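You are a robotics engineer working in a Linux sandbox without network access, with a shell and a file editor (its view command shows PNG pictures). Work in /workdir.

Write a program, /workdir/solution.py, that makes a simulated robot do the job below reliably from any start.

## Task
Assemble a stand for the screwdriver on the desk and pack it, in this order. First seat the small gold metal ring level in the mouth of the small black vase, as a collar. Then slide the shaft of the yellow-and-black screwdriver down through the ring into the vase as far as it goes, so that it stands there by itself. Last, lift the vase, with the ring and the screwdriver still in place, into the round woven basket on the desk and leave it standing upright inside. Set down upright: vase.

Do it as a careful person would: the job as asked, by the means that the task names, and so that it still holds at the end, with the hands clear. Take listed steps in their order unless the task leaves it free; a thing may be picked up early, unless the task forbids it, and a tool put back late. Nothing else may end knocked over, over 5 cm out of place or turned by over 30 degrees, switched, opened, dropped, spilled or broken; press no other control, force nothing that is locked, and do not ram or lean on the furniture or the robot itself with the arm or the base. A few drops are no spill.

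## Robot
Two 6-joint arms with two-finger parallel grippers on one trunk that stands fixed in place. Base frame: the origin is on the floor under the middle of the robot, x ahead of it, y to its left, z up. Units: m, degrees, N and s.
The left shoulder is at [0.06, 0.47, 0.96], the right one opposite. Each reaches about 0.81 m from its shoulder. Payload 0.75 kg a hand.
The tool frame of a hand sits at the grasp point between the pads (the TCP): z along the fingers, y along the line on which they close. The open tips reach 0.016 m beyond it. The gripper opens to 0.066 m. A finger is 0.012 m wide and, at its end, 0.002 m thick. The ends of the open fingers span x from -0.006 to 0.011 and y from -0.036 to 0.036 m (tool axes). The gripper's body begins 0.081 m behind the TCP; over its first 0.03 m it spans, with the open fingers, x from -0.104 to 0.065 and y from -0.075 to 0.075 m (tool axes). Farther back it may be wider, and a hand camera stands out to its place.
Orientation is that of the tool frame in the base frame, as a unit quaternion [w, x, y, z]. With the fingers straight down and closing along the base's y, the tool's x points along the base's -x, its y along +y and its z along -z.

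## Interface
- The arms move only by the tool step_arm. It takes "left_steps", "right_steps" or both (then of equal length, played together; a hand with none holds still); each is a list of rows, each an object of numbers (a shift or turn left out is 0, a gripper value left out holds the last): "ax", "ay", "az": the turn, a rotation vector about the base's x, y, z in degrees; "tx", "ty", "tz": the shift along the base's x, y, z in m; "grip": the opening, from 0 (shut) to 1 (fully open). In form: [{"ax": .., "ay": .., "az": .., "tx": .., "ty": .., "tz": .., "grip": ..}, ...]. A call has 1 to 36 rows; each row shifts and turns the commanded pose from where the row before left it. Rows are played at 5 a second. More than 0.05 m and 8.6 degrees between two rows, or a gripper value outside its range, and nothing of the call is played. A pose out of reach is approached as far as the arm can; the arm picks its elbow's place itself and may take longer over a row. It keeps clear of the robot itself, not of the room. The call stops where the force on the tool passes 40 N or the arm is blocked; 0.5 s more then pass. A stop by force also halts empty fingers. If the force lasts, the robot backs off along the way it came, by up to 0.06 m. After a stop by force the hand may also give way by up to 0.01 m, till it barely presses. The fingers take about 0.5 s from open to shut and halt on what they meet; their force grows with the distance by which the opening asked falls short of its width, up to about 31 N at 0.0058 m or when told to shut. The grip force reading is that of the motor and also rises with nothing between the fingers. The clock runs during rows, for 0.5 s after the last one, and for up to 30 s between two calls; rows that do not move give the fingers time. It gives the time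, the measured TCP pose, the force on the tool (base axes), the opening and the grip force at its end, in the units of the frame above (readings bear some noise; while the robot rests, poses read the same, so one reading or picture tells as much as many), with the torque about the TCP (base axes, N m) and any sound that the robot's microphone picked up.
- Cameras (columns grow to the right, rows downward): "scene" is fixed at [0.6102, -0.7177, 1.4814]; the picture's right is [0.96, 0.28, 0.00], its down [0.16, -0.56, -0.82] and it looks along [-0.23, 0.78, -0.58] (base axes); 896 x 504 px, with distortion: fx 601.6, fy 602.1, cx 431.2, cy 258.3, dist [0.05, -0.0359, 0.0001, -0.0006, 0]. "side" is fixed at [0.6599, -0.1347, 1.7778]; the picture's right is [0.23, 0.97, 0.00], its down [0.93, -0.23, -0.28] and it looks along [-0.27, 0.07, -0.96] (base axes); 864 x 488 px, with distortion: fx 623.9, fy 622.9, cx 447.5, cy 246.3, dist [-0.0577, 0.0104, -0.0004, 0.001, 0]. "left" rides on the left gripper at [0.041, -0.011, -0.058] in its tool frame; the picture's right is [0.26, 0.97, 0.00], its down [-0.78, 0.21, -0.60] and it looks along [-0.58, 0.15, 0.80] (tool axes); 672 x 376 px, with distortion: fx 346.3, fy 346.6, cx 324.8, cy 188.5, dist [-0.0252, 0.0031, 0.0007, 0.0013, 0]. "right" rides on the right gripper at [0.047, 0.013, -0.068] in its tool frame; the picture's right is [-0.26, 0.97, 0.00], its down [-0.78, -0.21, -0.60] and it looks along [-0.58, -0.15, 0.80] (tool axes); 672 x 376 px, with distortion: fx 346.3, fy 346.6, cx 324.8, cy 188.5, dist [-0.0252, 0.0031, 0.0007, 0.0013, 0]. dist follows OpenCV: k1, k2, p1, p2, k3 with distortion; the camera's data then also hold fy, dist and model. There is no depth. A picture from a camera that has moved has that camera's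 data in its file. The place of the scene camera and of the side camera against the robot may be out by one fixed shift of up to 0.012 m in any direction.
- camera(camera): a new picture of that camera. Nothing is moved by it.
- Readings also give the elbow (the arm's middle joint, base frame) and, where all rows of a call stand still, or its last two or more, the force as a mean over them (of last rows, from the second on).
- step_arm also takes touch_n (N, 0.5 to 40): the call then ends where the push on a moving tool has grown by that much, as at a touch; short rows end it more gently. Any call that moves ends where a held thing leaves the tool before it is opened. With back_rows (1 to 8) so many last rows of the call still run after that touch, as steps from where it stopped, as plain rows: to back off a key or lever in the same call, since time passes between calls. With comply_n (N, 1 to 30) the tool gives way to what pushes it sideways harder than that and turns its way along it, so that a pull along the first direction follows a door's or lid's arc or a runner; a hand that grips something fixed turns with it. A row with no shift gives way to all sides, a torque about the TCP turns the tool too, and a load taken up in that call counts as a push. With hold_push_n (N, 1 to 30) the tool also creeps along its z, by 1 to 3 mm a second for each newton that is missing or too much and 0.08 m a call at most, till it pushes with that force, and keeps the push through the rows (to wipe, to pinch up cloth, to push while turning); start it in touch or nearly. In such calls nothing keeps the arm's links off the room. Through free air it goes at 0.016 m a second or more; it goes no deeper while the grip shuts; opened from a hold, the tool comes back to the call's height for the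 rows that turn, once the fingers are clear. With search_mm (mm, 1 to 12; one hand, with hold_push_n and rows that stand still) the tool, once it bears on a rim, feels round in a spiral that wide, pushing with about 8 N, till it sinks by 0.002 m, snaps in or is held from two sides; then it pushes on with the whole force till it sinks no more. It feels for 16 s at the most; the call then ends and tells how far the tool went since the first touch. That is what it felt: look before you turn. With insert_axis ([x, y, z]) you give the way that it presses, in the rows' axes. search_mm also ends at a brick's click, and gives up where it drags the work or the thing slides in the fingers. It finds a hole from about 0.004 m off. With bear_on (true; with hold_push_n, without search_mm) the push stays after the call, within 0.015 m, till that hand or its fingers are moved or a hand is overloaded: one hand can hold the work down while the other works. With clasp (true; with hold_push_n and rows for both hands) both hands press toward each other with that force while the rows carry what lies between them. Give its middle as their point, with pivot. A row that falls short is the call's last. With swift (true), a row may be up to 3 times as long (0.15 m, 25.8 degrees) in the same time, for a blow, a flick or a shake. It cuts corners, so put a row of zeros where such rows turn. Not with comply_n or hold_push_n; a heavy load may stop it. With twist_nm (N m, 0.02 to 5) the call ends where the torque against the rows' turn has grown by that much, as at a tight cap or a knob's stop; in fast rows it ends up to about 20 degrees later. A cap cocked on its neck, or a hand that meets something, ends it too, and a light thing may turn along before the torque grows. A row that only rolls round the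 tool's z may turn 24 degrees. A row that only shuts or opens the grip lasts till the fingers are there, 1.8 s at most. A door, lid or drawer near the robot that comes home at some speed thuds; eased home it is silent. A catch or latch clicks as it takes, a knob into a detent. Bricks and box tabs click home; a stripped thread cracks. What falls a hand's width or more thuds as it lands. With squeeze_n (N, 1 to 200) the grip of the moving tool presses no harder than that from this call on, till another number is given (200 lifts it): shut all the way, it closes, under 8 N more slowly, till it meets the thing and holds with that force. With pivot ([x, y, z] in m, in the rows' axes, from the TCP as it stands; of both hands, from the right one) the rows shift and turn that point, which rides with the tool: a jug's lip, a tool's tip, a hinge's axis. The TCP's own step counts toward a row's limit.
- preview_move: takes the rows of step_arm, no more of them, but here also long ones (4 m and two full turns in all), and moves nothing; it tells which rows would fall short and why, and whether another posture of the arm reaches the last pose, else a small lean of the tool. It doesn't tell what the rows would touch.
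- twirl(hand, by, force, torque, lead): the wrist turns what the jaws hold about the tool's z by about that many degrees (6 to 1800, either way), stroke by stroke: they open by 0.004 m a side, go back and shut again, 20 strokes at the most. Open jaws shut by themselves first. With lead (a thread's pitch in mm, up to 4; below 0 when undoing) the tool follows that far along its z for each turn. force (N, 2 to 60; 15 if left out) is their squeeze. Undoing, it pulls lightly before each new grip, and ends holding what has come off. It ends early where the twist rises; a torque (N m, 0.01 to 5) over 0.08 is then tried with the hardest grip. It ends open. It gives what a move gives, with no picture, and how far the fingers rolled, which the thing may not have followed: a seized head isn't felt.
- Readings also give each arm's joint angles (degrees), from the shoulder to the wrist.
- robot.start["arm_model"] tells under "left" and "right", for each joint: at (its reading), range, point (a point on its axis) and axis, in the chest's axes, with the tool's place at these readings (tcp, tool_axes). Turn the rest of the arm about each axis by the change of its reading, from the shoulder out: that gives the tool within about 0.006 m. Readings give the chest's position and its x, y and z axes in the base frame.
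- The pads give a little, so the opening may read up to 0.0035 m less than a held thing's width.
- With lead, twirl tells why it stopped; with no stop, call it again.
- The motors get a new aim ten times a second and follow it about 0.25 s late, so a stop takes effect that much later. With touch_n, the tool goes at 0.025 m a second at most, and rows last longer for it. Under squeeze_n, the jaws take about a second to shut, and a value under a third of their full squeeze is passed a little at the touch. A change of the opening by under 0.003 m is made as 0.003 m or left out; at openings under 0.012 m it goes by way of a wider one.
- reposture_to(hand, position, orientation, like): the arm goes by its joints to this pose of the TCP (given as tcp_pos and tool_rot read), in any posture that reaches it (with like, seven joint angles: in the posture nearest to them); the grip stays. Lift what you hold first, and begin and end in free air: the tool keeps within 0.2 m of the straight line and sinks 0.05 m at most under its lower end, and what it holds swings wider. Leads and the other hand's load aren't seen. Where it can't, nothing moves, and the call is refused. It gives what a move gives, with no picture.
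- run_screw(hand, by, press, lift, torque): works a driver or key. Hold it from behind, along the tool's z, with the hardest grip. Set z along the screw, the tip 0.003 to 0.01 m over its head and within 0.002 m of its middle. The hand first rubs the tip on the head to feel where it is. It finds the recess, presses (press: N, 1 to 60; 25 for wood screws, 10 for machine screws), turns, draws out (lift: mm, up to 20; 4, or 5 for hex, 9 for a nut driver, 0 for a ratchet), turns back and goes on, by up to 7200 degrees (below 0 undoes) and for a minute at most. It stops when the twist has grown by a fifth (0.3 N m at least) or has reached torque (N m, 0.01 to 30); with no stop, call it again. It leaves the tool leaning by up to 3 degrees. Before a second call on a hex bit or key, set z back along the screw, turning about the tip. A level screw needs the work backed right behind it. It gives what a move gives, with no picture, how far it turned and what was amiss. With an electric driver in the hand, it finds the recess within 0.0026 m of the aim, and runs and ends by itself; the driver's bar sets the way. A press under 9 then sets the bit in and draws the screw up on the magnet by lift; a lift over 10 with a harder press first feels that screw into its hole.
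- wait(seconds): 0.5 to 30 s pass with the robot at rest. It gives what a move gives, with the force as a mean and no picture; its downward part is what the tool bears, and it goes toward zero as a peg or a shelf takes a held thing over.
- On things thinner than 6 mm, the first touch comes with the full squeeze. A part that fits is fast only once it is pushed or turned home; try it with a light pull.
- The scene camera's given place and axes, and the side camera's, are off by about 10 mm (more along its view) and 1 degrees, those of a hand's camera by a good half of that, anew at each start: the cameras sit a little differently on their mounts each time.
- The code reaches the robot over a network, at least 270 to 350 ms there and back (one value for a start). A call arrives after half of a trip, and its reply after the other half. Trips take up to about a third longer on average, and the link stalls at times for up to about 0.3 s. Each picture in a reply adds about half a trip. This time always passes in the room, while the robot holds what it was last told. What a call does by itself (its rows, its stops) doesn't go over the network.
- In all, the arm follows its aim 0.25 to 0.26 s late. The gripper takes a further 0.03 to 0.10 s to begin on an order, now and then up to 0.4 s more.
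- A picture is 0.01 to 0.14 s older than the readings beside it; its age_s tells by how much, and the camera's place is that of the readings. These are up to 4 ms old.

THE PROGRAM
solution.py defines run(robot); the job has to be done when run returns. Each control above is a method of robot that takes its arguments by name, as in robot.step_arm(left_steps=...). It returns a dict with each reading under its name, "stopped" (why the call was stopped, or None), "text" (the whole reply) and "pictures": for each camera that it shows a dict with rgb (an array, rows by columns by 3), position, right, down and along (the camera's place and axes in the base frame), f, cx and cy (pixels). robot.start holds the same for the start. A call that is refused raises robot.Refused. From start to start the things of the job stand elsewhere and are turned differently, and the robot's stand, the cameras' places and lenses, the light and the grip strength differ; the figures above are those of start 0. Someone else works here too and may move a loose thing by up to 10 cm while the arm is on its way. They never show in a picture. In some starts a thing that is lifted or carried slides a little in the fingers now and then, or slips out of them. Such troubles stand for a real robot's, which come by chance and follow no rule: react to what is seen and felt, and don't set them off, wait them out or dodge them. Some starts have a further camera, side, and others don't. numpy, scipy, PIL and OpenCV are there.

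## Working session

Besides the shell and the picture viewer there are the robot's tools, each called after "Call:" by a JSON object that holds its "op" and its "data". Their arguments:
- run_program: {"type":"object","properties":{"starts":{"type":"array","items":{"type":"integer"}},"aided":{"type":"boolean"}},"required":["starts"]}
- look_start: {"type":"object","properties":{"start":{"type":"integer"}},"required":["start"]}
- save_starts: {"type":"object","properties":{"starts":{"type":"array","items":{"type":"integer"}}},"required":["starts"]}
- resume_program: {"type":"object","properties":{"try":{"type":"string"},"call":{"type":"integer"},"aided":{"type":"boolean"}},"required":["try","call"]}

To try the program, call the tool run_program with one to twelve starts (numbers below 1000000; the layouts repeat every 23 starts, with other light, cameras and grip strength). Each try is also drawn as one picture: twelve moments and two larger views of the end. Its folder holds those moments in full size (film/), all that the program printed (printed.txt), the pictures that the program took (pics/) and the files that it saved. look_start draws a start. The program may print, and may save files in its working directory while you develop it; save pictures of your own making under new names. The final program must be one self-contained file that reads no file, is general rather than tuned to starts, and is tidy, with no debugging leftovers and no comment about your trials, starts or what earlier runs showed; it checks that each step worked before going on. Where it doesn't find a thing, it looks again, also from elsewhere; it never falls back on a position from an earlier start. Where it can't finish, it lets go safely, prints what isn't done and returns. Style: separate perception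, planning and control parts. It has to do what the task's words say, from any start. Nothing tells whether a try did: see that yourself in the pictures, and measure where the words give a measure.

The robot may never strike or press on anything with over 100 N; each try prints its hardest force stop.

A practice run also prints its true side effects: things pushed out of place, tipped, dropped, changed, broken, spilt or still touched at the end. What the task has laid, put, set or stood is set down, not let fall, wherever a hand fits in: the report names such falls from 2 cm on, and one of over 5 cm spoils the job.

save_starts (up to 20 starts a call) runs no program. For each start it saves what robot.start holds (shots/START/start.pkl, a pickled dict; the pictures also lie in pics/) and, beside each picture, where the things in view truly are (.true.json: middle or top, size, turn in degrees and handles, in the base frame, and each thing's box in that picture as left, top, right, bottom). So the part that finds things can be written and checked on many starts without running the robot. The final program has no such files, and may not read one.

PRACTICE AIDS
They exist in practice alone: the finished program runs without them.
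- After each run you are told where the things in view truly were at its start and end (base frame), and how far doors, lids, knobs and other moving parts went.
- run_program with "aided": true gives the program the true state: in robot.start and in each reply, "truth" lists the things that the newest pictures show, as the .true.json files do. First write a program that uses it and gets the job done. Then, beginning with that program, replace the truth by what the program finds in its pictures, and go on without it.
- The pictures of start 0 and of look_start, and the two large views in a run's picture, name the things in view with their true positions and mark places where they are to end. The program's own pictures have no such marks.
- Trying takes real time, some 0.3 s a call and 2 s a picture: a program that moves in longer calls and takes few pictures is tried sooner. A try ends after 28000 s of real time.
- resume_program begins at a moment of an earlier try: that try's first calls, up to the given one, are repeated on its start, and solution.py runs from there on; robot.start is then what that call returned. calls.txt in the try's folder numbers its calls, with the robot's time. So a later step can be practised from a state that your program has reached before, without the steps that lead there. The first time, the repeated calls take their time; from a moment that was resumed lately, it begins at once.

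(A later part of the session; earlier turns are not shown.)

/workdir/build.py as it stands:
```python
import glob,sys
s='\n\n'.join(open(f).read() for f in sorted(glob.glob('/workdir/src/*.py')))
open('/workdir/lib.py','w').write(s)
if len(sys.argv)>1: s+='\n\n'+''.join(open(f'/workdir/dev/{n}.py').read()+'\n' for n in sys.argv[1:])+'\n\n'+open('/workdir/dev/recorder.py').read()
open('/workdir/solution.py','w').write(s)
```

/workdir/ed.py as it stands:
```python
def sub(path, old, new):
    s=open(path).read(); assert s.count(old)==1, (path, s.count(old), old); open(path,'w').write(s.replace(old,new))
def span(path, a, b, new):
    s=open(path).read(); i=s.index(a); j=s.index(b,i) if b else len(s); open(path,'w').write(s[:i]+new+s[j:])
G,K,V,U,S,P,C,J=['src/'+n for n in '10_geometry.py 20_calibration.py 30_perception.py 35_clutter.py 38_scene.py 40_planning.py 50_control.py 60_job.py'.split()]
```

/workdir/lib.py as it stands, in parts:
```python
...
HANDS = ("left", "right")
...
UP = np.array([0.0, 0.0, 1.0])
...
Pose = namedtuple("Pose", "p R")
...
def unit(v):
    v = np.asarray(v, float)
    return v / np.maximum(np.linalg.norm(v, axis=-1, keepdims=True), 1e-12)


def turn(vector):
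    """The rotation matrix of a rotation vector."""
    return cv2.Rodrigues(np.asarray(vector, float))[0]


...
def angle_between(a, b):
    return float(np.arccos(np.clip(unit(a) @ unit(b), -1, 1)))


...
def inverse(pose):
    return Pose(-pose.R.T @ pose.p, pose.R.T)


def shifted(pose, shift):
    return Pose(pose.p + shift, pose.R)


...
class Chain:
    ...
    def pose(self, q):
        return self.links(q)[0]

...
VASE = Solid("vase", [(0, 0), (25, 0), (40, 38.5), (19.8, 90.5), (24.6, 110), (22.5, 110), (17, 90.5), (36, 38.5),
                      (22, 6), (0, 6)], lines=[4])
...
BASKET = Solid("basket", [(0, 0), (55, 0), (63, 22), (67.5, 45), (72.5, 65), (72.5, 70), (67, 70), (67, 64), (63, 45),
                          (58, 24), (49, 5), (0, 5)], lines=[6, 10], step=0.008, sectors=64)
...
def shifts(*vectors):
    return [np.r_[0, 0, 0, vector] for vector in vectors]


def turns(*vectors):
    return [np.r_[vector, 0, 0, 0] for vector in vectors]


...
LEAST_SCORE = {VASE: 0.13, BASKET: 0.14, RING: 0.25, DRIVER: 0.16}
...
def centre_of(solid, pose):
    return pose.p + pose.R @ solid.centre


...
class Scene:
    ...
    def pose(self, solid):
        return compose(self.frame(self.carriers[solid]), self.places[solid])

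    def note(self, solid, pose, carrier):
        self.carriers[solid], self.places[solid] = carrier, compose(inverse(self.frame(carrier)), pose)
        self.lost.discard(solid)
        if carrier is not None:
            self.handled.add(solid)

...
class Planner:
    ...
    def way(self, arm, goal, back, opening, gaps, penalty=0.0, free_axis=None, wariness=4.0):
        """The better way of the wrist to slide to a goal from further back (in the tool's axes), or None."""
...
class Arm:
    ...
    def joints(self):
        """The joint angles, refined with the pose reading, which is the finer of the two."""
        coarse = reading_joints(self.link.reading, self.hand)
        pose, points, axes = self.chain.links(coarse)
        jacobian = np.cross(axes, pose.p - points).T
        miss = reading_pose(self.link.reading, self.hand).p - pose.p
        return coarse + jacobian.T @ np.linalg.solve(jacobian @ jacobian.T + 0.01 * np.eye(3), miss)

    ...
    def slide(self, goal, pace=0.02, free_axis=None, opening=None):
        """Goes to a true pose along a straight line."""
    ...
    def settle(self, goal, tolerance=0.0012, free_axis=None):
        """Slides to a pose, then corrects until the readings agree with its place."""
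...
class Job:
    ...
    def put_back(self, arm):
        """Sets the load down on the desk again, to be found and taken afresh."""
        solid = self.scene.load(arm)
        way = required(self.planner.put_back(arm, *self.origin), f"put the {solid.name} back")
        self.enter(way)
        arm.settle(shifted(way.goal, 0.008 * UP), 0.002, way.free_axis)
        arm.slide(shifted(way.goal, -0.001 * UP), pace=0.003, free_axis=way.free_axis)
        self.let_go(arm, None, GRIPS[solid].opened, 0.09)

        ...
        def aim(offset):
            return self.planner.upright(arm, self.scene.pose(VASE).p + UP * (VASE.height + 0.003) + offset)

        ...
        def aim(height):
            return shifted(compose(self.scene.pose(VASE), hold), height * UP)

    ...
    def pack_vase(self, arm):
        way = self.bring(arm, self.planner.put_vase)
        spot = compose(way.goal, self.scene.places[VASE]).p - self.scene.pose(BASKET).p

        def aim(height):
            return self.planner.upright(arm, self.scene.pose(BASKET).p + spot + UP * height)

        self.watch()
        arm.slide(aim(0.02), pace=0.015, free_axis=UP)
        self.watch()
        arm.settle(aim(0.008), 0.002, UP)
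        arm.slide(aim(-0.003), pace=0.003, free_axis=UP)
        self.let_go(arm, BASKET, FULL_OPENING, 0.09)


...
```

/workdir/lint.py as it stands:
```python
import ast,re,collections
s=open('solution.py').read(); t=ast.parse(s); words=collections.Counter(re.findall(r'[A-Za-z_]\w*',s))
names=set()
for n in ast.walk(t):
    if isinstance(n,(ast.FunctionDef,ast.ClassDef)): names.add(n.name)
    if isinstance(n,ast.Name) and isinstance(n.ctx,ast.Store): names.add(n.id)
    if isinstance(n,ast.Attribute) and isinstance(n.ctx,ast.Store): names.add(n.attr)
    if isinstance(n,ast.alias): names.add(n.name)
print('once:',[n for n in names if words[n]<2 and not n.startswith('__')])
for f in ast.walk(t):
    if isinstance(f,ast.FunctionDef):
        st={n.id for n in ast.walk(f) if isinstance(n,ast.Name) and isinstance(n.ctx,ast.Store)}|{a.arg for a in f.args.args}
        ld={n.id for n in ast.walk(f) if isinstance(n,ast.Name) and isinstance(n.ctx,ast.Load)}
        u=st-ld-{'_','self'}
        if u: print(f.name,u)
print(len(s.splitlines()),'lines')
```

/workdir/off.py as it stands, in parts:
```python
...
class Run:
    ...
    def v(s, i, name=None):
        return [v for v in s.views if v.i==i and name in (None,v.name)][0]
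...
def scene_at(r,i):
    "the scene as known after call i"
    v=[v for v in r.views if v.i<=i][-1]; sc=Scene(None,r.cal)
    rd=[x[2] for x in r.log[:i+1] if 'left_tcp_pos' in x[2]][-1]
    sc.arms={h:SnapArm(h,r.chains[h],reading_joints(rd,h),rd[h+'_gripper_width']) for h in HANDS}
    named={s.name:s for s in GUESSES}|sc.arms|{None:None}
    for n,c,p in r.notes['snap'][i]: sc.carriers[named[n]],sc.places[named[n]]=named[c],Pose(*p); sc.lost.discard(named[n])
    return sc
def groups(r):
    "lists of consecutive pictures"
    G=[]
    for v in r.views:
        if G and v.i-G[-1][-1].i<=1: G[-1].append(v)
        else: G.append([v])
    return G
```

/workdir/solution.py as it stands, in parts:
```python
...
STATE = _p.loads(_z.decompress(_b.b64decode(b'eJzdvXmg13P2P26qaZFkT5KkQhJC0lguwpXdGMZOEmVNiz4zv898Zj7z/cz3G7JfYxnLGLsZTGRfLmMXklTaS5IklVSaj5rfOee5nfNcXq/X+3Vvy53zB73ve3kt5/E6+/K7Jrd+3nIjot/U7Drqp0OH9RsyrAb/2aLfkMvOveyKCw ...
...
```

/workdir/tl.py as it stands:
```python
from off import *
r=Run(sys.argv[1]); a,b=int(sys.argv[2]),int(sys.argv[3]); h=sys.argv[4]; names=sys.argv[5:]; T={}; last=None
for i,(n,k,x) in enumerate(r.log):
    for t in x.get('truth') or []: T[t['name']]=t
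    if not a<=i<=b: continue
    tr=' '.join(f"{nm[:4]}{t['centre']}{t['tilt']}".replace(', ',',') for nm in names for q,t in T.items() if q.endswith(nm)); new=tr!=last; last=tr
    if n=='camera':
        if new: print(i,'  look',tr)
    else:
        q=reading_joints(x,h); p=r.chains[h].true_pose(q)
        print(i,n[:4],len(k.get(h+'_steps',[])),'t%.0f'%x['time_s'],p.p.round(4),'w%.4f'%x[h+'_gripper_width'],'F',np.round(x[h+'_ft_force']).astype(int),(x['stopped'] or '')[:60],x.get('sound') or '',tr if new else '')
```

Call:
{"op": "resume_program", "data": {"try": "049_start128", "call": 191, "aided": true}}

```text
start 128: the program ran to its end; ended at 308 s after 18 calls; force stops 0; side effects: clay vase is still touched; picture: runs/055_start128/film.png
truly, at the start (base frame, m): throwing ring middle [0.4, 0.01, 0.805], turned 0.0 degrees; clay vase middle [0.37, 0.13, 0.855], turned 0.0 degrees; cross screwdriver middle [0.53, -0.07, 0.815], turned 0.0 degrees; coiled basket middle [0.541, -0.181, 0.835], turned 179.0 degrees; display turntable switch middle [0.486, 0.11, 0.846], turned to -0.0 degrees (shut 0.0, open 36.0); clay hen middle [0.38, 0.29, 0.848], turned -90.0 degrees; voice fader middle [0.402, -0.32, 0.85], slid to 0.0 (shut 0.0, open 0.064); keys fader middle [0.402, -0.376, 0.85], slid to 0.0 (shut 0.0, open 0.064); voice bass knob middle [0.51, -0.32, 0.85], turned to 130.0 degrees (shut 0.0, open 260.0); display turntable middle [0.59, 0.18, 0.817], turned -90.0 degrees; display turntable plate middle [0.61, 0.18, 0.841], turned to 0.0 degrees (shut 0.0, open 360.0)
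truly, at the end (base frame, m): throwing ring middle [0.547, -0.18, 0.917], turned -34.0 degrees; clay vase middle [0.541, -0.177, 0.865], turned -34.0 degrees; cross screwdriver middle [0.546, -0.184, 0.918], turned 177.0 degrees; coiled basket middle [0.541, -0.181, 0.835], turned 179.0 degrees; voice treble knob middle [0.562, -0.32, 0.85], turned to 130.0 degrees (shut 0.0, open 260.0); voice bass knob middle [0.51, -0.32, 0.85], turned to 130.0 degrees (shut 0.0, open 260.0); voice gain knob middle [0.614, -0.32, 0.85], turned to 0.0 degrees (shut 0.0, open 260.0); keys treble knob middle [0.562, -0.376, 0.85], turned to 130.0 degrees (shut 0.0, open 260.0); keys bass knob middle [0.51, -0.376, 0.85], turned to 130.0 degrees (shut 0.0, open 260.0); keys gain knob middle [0.614, -0.376, 0.85], turned to 0.0 degrees (shut 0.0, open 260.0); voice fader middle [0.402, -0.32, 0.85], slid to 0.0 (shut 0.0, open 0.064); video camera middle [0.79, -0.148, 0.884], turned 0.0 degrees; film button middle [0.802, -0.14, 0.962], slid to -0.0 (shut 0.0, open 0.003); keys fader middle [0.402, -0.376, 0.85], slid to 0.0 (shut 0.0, open 0.064); tape treble knob middle [0.562, -0.432, 0.85], turned to 130.0 degrees (shut 0.0, open 260.0); tape bass knob middle [0.51, -0.432, 0.85], turned to 130.0 degrees (shut 0.0, open 260.0)
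truly, parts that move: display turntable switch turns from 0 (shut) to 36 (open) degrees: -0 at the start, -0 to -0 on the way, -0 at the end; voice fader slides from 0 (shut) to 64 (open) mm: 0 at the start, 0 to 0 on the way, 0 at the end; keys fader slides from 0 (shut) to 64 (open) mm: 0 at the start, 0 to 0 on the way, 0 at the end; voice bass knob turns from 0 (shut) to 260 (open) degrees: 130 at the start, 130 to 130 on the way, 130 at the end; display turntable plate turns from 0 (shut) to 360 (open) degrees: 0 at the start, 0 to 0 on the way, 0 at the end; tape fader slides from 0 (shut) to 64 (open) mm: 0 at the start, 0 to 0 on the way, 0 at the end; main fader slides from 0 (shut) to 64 (open) mm: 0 at the start, 0 to 0 on the way, 0 at the end; keys bass knob turns from 0 (shut) to 260 (open) degrees: 130 at the start, 130 to 130 on the way, 130 at the end
start 4 [ 0.5491 -0.18    0.9898] [ 32.  15. 102.  -0.   8.  -4.] 0.0446 vase [ 0.5444 -0.184   0.9503] 4 | vase [0.538, -0.181, 0.93] tilt 7 basket [ 0.5469 -0.1768  0.799 ] [0.7, 0.3, -1.5]
watched 9 [ 0.5491 -0.18    0.9898] [ 32.  15. 102.  -0.   8.  -4.] 0.0446 vase [ 0.545  -0.1821  0.9321] 5 | vase [0.538, -0.181, 0.929] tilt 7 basket [ 0.5464 -0.1782  0.7992] [0.7, 0.3, -1.5]
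aim [ 0.5549 -0.1745  0.9373]
low 12 [ 0.5538 -0.1751  0.9313] [ 32.  22. 101.   2.   7.  -6.] 0.0446 vase [ 0.5448 -0.1788  0.8743] 0 | vase [0.537, -0.177, 0.872] tilt 9 basket [ 0.5464 -0.1782  0.7992] [-15.6, -9.3, -2.1]
watched 17 [ 0.5538 -0.1751  0.9313] [ 32.  22. 101.   2.   7.  -6.] 0.0446 vase [ 0.5429 -0.1793  0.8756] 0 | vase [0.538, -0.176, 0.873] tilt 9 basket [ 0.5466 -0.1785  0.7998] [-15.6, -9.3, -2.1]
aim [ 0.5576 -0.174   0.9245]
8mm 19 [ 0.5574 -0.1743  0.9241] [ 32.  23. 100.  -1.   8.  -3.] 0.0446 vase [ 0.5464 -0.1792  0.8685] 0 | vase [0.541, -0.177, 0.865] tilt 8 basket [ 0.5466 -0.1785  0.7998] [-12.5, -9.3, 0.2]
```

```bash
cd /workdir; cat > t53.py <<'E'
from off import *
import glob
def follow(sc,solid,views,side):
    self=sc
    arm, old = self.carriers[solid], self.pose(solid)
    x, y, z = arm.pose.R.T
    slack, pivot = 0.004, inverse(self.places[solid]).p
    freedom = shifts(slack * x, 0.0005 * y, slack * z) + turns(0.08 * y)
    if side: freedom += turns(side * unit(np.cross(y, old.R[:,2])))
    fit=lambda pose: self.fit(solid, pose, views, freedom, pivot)
    match = fit(old)
    slides = [np.zeros(3)] + [3 * slack * s for s in (x, -x, z)]
    turned = [turn(angle * y) @ old.R for angle in np.arange(-0.75, 0.8, 0.25)]
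    others = [fit(Pose(arm.pose.p + slide - R @ pivot, R)) for slide in slides for R in turned]
    other = fit(max(others, key=lambda one: one.score).pose)
    if other.score > 1.12 * match.score and other.seen > 0.7 * match.seen: match = other
    if match.score > LEAST_SCORE[solid]: self.note(solid, match.pose, arm)
    return match.score
def one(name):
    r=Run(name); G=[]
    for g in groups(r):
        sn={a:b for a,b,c in r.notes['snap'].get(g[0].i-1,[])}
        g=list({v.name:v for v in g}.values())
        if sn.get('vase') in HANDS and len(g)>2: G.append((g,sn['vase']))
    G=G[-3:]
    if len(G)<2: return
    out=[]
    for side in (0,0.02,0.05):
        sc=scene_at(r,min(v.i for v in G[0][0])-1)
        for g,h in G:
            sc.arms[h].joints=g[0].joints[h]; s=follow(sc,VASE,g,side)
        T=max(g,key=lambda v:v.i).T; get=lambda n:np.array([t['centre'] for k,t in T.items() if k.endswith(n)][0])
        p=sc.pose(VASE); axis=unit(get('ring')-get('vase')); off=sc.pose(BASKET).p+UP*.035-get('basket')
        out.append([np.degrees(angle_between(axis,p.R[:,2])),1000*(centre_of(VASE,p)-get('vase'))[2],s])
    return name,np.degrees(angle_between(axis,UP)),np.array(out)
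if __name__=='__main__':
    from multiprocessing import Pool
    names=[d[5:-8] for p in sys.argv[1:] for d in sorted(glob.glob(f'runs/{p}*/log.pkl'))]
    R=[x for x in Pool(2).map(one,names) if x]
    for n,t,o in R: print(f'{n:14} true {t:4.1f} |',' | '.join(f'{a:4.1f} {b:5.1f} {c:.2f}' for a,b,c in o))
    print(np.mean([np.abs(o) for n,t,o in R],0))
E
time python3 t53.py 055 050 048 047 038
```

```text
055_start128   true  9.4 |  8.6   1.7 0.27 |  2.1   0.2 0.33 |  1.4  -0.1 0.34
050_start126   true  0.0 |  0.9  -0.2 0.29 |  1.3  -0.4 0.28 |  1.5  -0.4 0.27
050_start128   true  1.1 |  0.8  -0.1 0.32 |  1.2   0.0 0.32 |  1.2   0.1 0.33
048_start111   true  0.0 |  1.2  -1.2 0.29 |  1.0  -1.4 0.27 |  6.4  -1.8 0.33
048_start112   true  1.1 |  1.3   0.4 0.37 |  0.7   0.4 0.37 |  0.6   0.4 0.37
048_start113   true  1.1 |  0.7   1.0 0.32 |  1.1   0.9 0.32 |  1.2   0.9 0.32
048_start114   true  1.1 |  0.7  -1.3 0.32 |  0.3  -1.3 0.32 |  0.3  -1.3 0.32
048_start115   true  1.5 |  1.2   0.7 0.30 |  0.6   0.6 0.29 |  0.4   0.6 0.29
048_start116   true  1.0 |  0.9   1.4 0.28 |  2.6   0.3 0.30 |  0.4   1.5 0.30
048_start117   true  0.0 |  1.7  -0.2 0.30 |  1.6  -0.3 0.30 |  1.5  -0.3 0.30
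048_start118   true  3.1 |  0.4  -0.6 0.32 |  1.2  -0.6 0.31 |  1.3  -0.6 0.31
047_start104   true  0.0 |  0.4  -0.4 0.37 |  0.4  -0.5 0.37 |  0.5  -0.5 0.38
047_start105   true  1.1 |  1.6   0.0 0.32 |  2.3  -0.2 0.31 | 15.6  -3.1 0.36
047_start106   true  1.0 |  0.9   2.7 0.28 |  5.7   1.8 0.31 |  2.1   0.3 0.27
047_start107   true  1.1 |  0.8  -0.5 0.30 |  1.1  -0.5 0.29 |  1.0  -0.5 0.30
047_start108   true  1.5 |  2.1  -0.6 0.31 |  0.9  -0.6 0.29 |  1.2  -0.7 0.29
047_start109   true  0.0 |  0.5  -0.5 0.31 |  1.3  -0.6 0.30 |  1.2  -0.6 0.30
047_start110   true  1.0 |  0.4   1.6 0.27 |  1.2   1.7 0.26 |  1.3   1.8 0.26
047_start97    true  1.1 |  0.6   0.1 0.26 |  3.2  -0.1 0.27 |  3.8  -0.1 0.27
038_start85    true  0.0 |  1.6  -0.9 0.29 |  1.4  -1.0 0.29 |  1.4  -1.0 0.29
038_start87    true  0.0 |  0.4  -0.2 0.27 |  1.2  -0.1 0.26 |  1.8   0.0 0.25
038_start89    true  1.5 |  0.4  -0.4 0.33 |  0.3  -0.4 0.34 |  0.1  -0.4 0.34
038_start91    true  1.1 |  1.6  -1.8 0.31 |  2.1  -1.9 0.31 |  2.1  -1.8 0.31
038_start92    true  1.1 |  1.3  -0.5 0.31 |  1.5  -0.4 0.32 |  2.0  -0.6 0.32
038_start93    true  1.5 |  2.0  -0.2 0.27 |  1.2  -0.5 0.26 |  1.7  -0.3 0.26
038_start94    true  0.0 |  1.0  -1.4 0.29 |  1.1  -1.3 0.29 |  0.9  -1.4 0.29
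038_start95    true  1.1 |  1.3  -0.2 0.29 |  1.2  -0.2 0.28 | 35.8  16.5 0.32
038_start96    true  1.1 |  1.2   0.0 0.28 |  1.8   0.1 0.30 |  1.7   0.2 0.30
[[1.3087 0.7507 0.302 ]
 [1.4837 0.6585 0.3022]
 [3.2219 1.3517 0.3059]]
real	8m42.178s
user	17m8.836s
sys	0m2.568s
```

```bash
cd /workdir && python3 - <<'E'
from ed import *
sub(J,'arm.settle(shifted(way.goal, 0.008 * UP), 0.002, way.free_axis)','arm.settle(shifted(way.goal, 0.016 * UP), 0.002, way.free_axis)')
sub(J,'arm.slide(aim(0.02), pace=0.015, free_axis=UP)','arm.slide(aim(0.03), pace=0.015, free_axis=UP)')
sub(J,'arm.settle(aim(0.008), 0.002, UP)','arm.settle(aim(0.016), 0.002, UP)')
E
sed -n 262,285p runs/049_start126/calls.txt | awk '{printf "%s:%s:%s ", $1,$2,substr($4,1,4)}'; echo; python3 tl.py 050_start126 232 246 right vase; python3 - <<'E'
from off import *
r=Run('050_start126')
for i in range(236,243):
    x=r.log[i][2]
    if 'right_joint angles' in x: print(i,r.log[i][0],x['right_joint angles'])
E
python3 build.py peek
```

```text
262:382.9:step 263:384.6:step 264:384.9:came 265:385.4:came 266:385.9:came 267:386.4:came 268:390.0:step 269:391.4:step 270:391.8:came 271:392.3:came 272:392.8:came 273:393.3:came 274:396.6:step 275:398.2:step 276:399.4:step 277:400.9:step 278:403.1:step 279:404.8:step 280:405.9:repo 281:409.4:step 282:409.7:came 283:410.2:came 284:410.7:came 285:411.2:came 
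232 step 3 t349 [ 0.4052 -0.191   0.921 ] w0.0416 F [2 2 6]   vase[0.406,-0.19,0.881]0
233   look vase[0.407,-0.191,0.881]0
234   look vase[0.406,-0.191,0.88]0
237 step 2 t354 [ 0.4057 -0.1894  0.9106] w0.0416 F [2 0 5]   vase[0.408,-0.189,0.87]1
238 step 4 t356 [ 0.4045 -0.1899  0.9006] w0.0416 F [1 4 8]   vase[0.407,-0.189,0.861]1
239 step 2 t357 [ 0.4053 -0.19    0.9015] w0.0416 F [-2 -1  8]   
240 step 2 t359 [ 0.4059 -0.1905  0.9009] w0.0658 F [-2 -4  4]   vase[0.408,-0.188,0.86]0
241 step 7 t361 [ 0.3477 -0.2411  0.9449] w0.0658 F [12  8 -7]   
242 step 16 t365 [ 0.2144 -0.2677  1.1209] w0.0658 F [ 2  2 -8]   
237 step_arm [36.8, 6.3, 0.0, 137.2, -4.8, -26.4, 4.0]
238 step_arm [36.3, 8.1, 0.0, 137.8, -6.8, -29.0, 5.3]
239 step_arm [36.2, 8.1, 0.0, 137.8, -6.8, -29.3, 5.3]
240 step_arm [36.4, 8.2, 0.0, 137.8, -5.3, -29.3, 4.3]
241 step_arm [36.0, -12.9, 0.0, 150.8, -6.6, -21.2, 6.5]
242 step_arm [54.7, -27.8, 0.0, 106.0, 0.0, 85.9, -10.1]
```

Call:
{"op": "resume_program", "data": {"try": "049_start126", "call": 279, "aided": true}}

```text
start 126: the program ran to its end; ended at 405 s after 1 calls; force stops 0; side effects: none; picture: runs/056_start126/film.png
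truly, at the start (base frame, m): throwing ring middle [0.4, 0.01, 0.805], turned 0.0 degrees; clay vase middle [0.37, 0.13, 0.855], turned 0.0 degrees; cross screwdriver middle [0.53, -0.07, 0.815], turned 0.0 degrees; coiled basket middle [0.41, -0.189, 0.835], turned -94.0 degrees; display turntable switch middle [0.486, 0.11, 0.846], turned to -0.0 degrees (shut 0.0, open 36.0); clay hen middle [0.38, 0.29, 0.848], turned -90.0 degrees; voice fader middle [0.402, -0.32, 0.85], slid to 0.0 (shut 0.0, open 0.064); keys fader middle [0.402, -0.376, 0.85], slid to 0.0 (shut 0.0, open 0.064); voice bass knob middle [0.51, -0.32, 0.85], turned to 130.0 degrees (shut 0.0, open 260.0); tape fader middle [0.402, -0.432, 0.85], slid to 0.0 (shut 0.0, open 0.064); keys bass knob middle [0.51, -0.376, 0.85], turned to 130.0 degrees (shut 0.0, open 260.0); display turntable middle [0.59, 0.18, 0.817], turned -90.0 degrees; voice treble knob middle [0.562, -0.32, 0.85], turned to 130.0 degrees (shut 0.0, open 260.0); display turntable plate middle [0.61, 0.18, 0.841], turned to 0.0 degrees (shut 0.0, open 360.0)
truly, at the end (base frame, m): throwing ring middle [0.408, -0.19, 0.913], turned -34.0 degrees; clay vase middle [0.408, -0.19, 0.86], turned -34.0 degrees; cross screwdriver middle [0.409, -0.186, 0.914], turned 36.0 degrees; coiled basket middle [0.41, -0.189, 0.835], turned -94.0 degrees; voice fader middle [0.402, -0.32, 0.85], slid to 0.0 (shut 0.0, open 0.064); keys fader middle [0.402, -0.376, 0.85], slid to 0.0 (shut 0.0, open 0.064); voice bass knob middle [0.51, -0.32, 0.85], turned to 130.0 degrees (shut 0.0, open 260.0); tape fader middle [0.402, -0.432, 0.85], slid to 0.0 (shut 0.0, open 0.064); keys bass knob middle [0.51, -0.376, 0.85], turned to 130.0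 degrees (shut 0.0, open 260.0); voice treble knob middle [0.562, -0.32, 0.85], turned to 130.0 degrees (shut 0.0, open 260.0); keys treble knob middle [0.562, -0.376, 0.85], turned to 130.0 degrees (shut 0.0, open 260.0); tape bass knob middle [0.51, -0.432, 0.85], turned to 130.0 degrees (shut 0.0, open 260.0); main fader middle [0.402, -0.488, 0.85], slid to 0.0 (shut 0.0, open 0.064); sound mixer middle [0.51, -0.43, 0.946], turned -90.0 degrees; voice gain knob middle [0.614, -0.32, 0.85], turned to 0.0 degrees (shut 0.0, open 260.0); tape treble knob middle [0.562, -0.432, 0.85], turned to 130.0 degrees (shut 0.0, open 260.0)
truly, parts that move: display turntable switch turns from 0 (shut) to 36 (open) degrees: -0 at the start, -0 to -0 on the way, -0 at the end; voice fader slides from 0 (shut) to 64 (open) mm: 0 at the start, 0 to 0 on the way, 0 at the end; keys fader slides from 0 (shut) to 64 (open) mm: 0 at the start, 0 to 0 on the way, 0 at the end; voice bass knob turns from 0 (shut) to 260 (open) degrees: 130 at the start, 130 to 130 on the way, 130 at the end; tape fader slides from 0 (shut) to 64 (open) mm: 0 at the start, 0 to 0 on the way, 0 at the end; keys bass knob turns from 0 (shut) to 260 (open) degrees: 130 at the start, 130 to 130 on the way, 130 at the end; voice treble knob turns from 0 (shut) to 260 (open) degrees: 130 at the start, 130 to 130 on the way, 130 at the end; display turntable plate turns from 0 (shut) to 360 (open) degrees: 0 at the start, 0 to 0 on the way, 0 at the end
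{'right_tcp_pos': [0.3408, -0.2137, 0.9711], 'right_tool_rot': [0.425, -0.315, 0.832, 0.168], 'right_ft_force': [0.6, 1.0, -11.6], 'right_torque': [0.22, -0.3, 0.07], 'right_gripper_width': 0.0658, 'right_grasp_force': 0.0, 'right_joint angles': [42.4, -15.7, 0.0, 141.9, 1.1, -0.4, -0.4], 'right hand out of reach, approached as far as the arm can': "row 4 (row 4: the arm can't take that pose from this posture; short by 0.012 m and 4.0 degrees)", "right joints allow a turn about the tool's z of": [350.0, -350.0]}
[('y vase', [0.408, -0.19, 0.86], 0), ('basket', [0.41, -0.189, 0.835], 0)]
```

```bash
cd /workdir && python3 build.py && awk 'length>120' src/*.py; python3 lint.py; grep -c "truth\|pickle\|aided\|STATE" solution.py; diff v/solution_final_a.py solution.py | grep -c '^[<>]'; md5sum solution.py; cp solution.py v/solution_final_b.py
```

```text
once: ['run', 'numpy']
1853 lines
0
97
2dae4457c0bf3e81f8a71f03b534534e  solution.py
```

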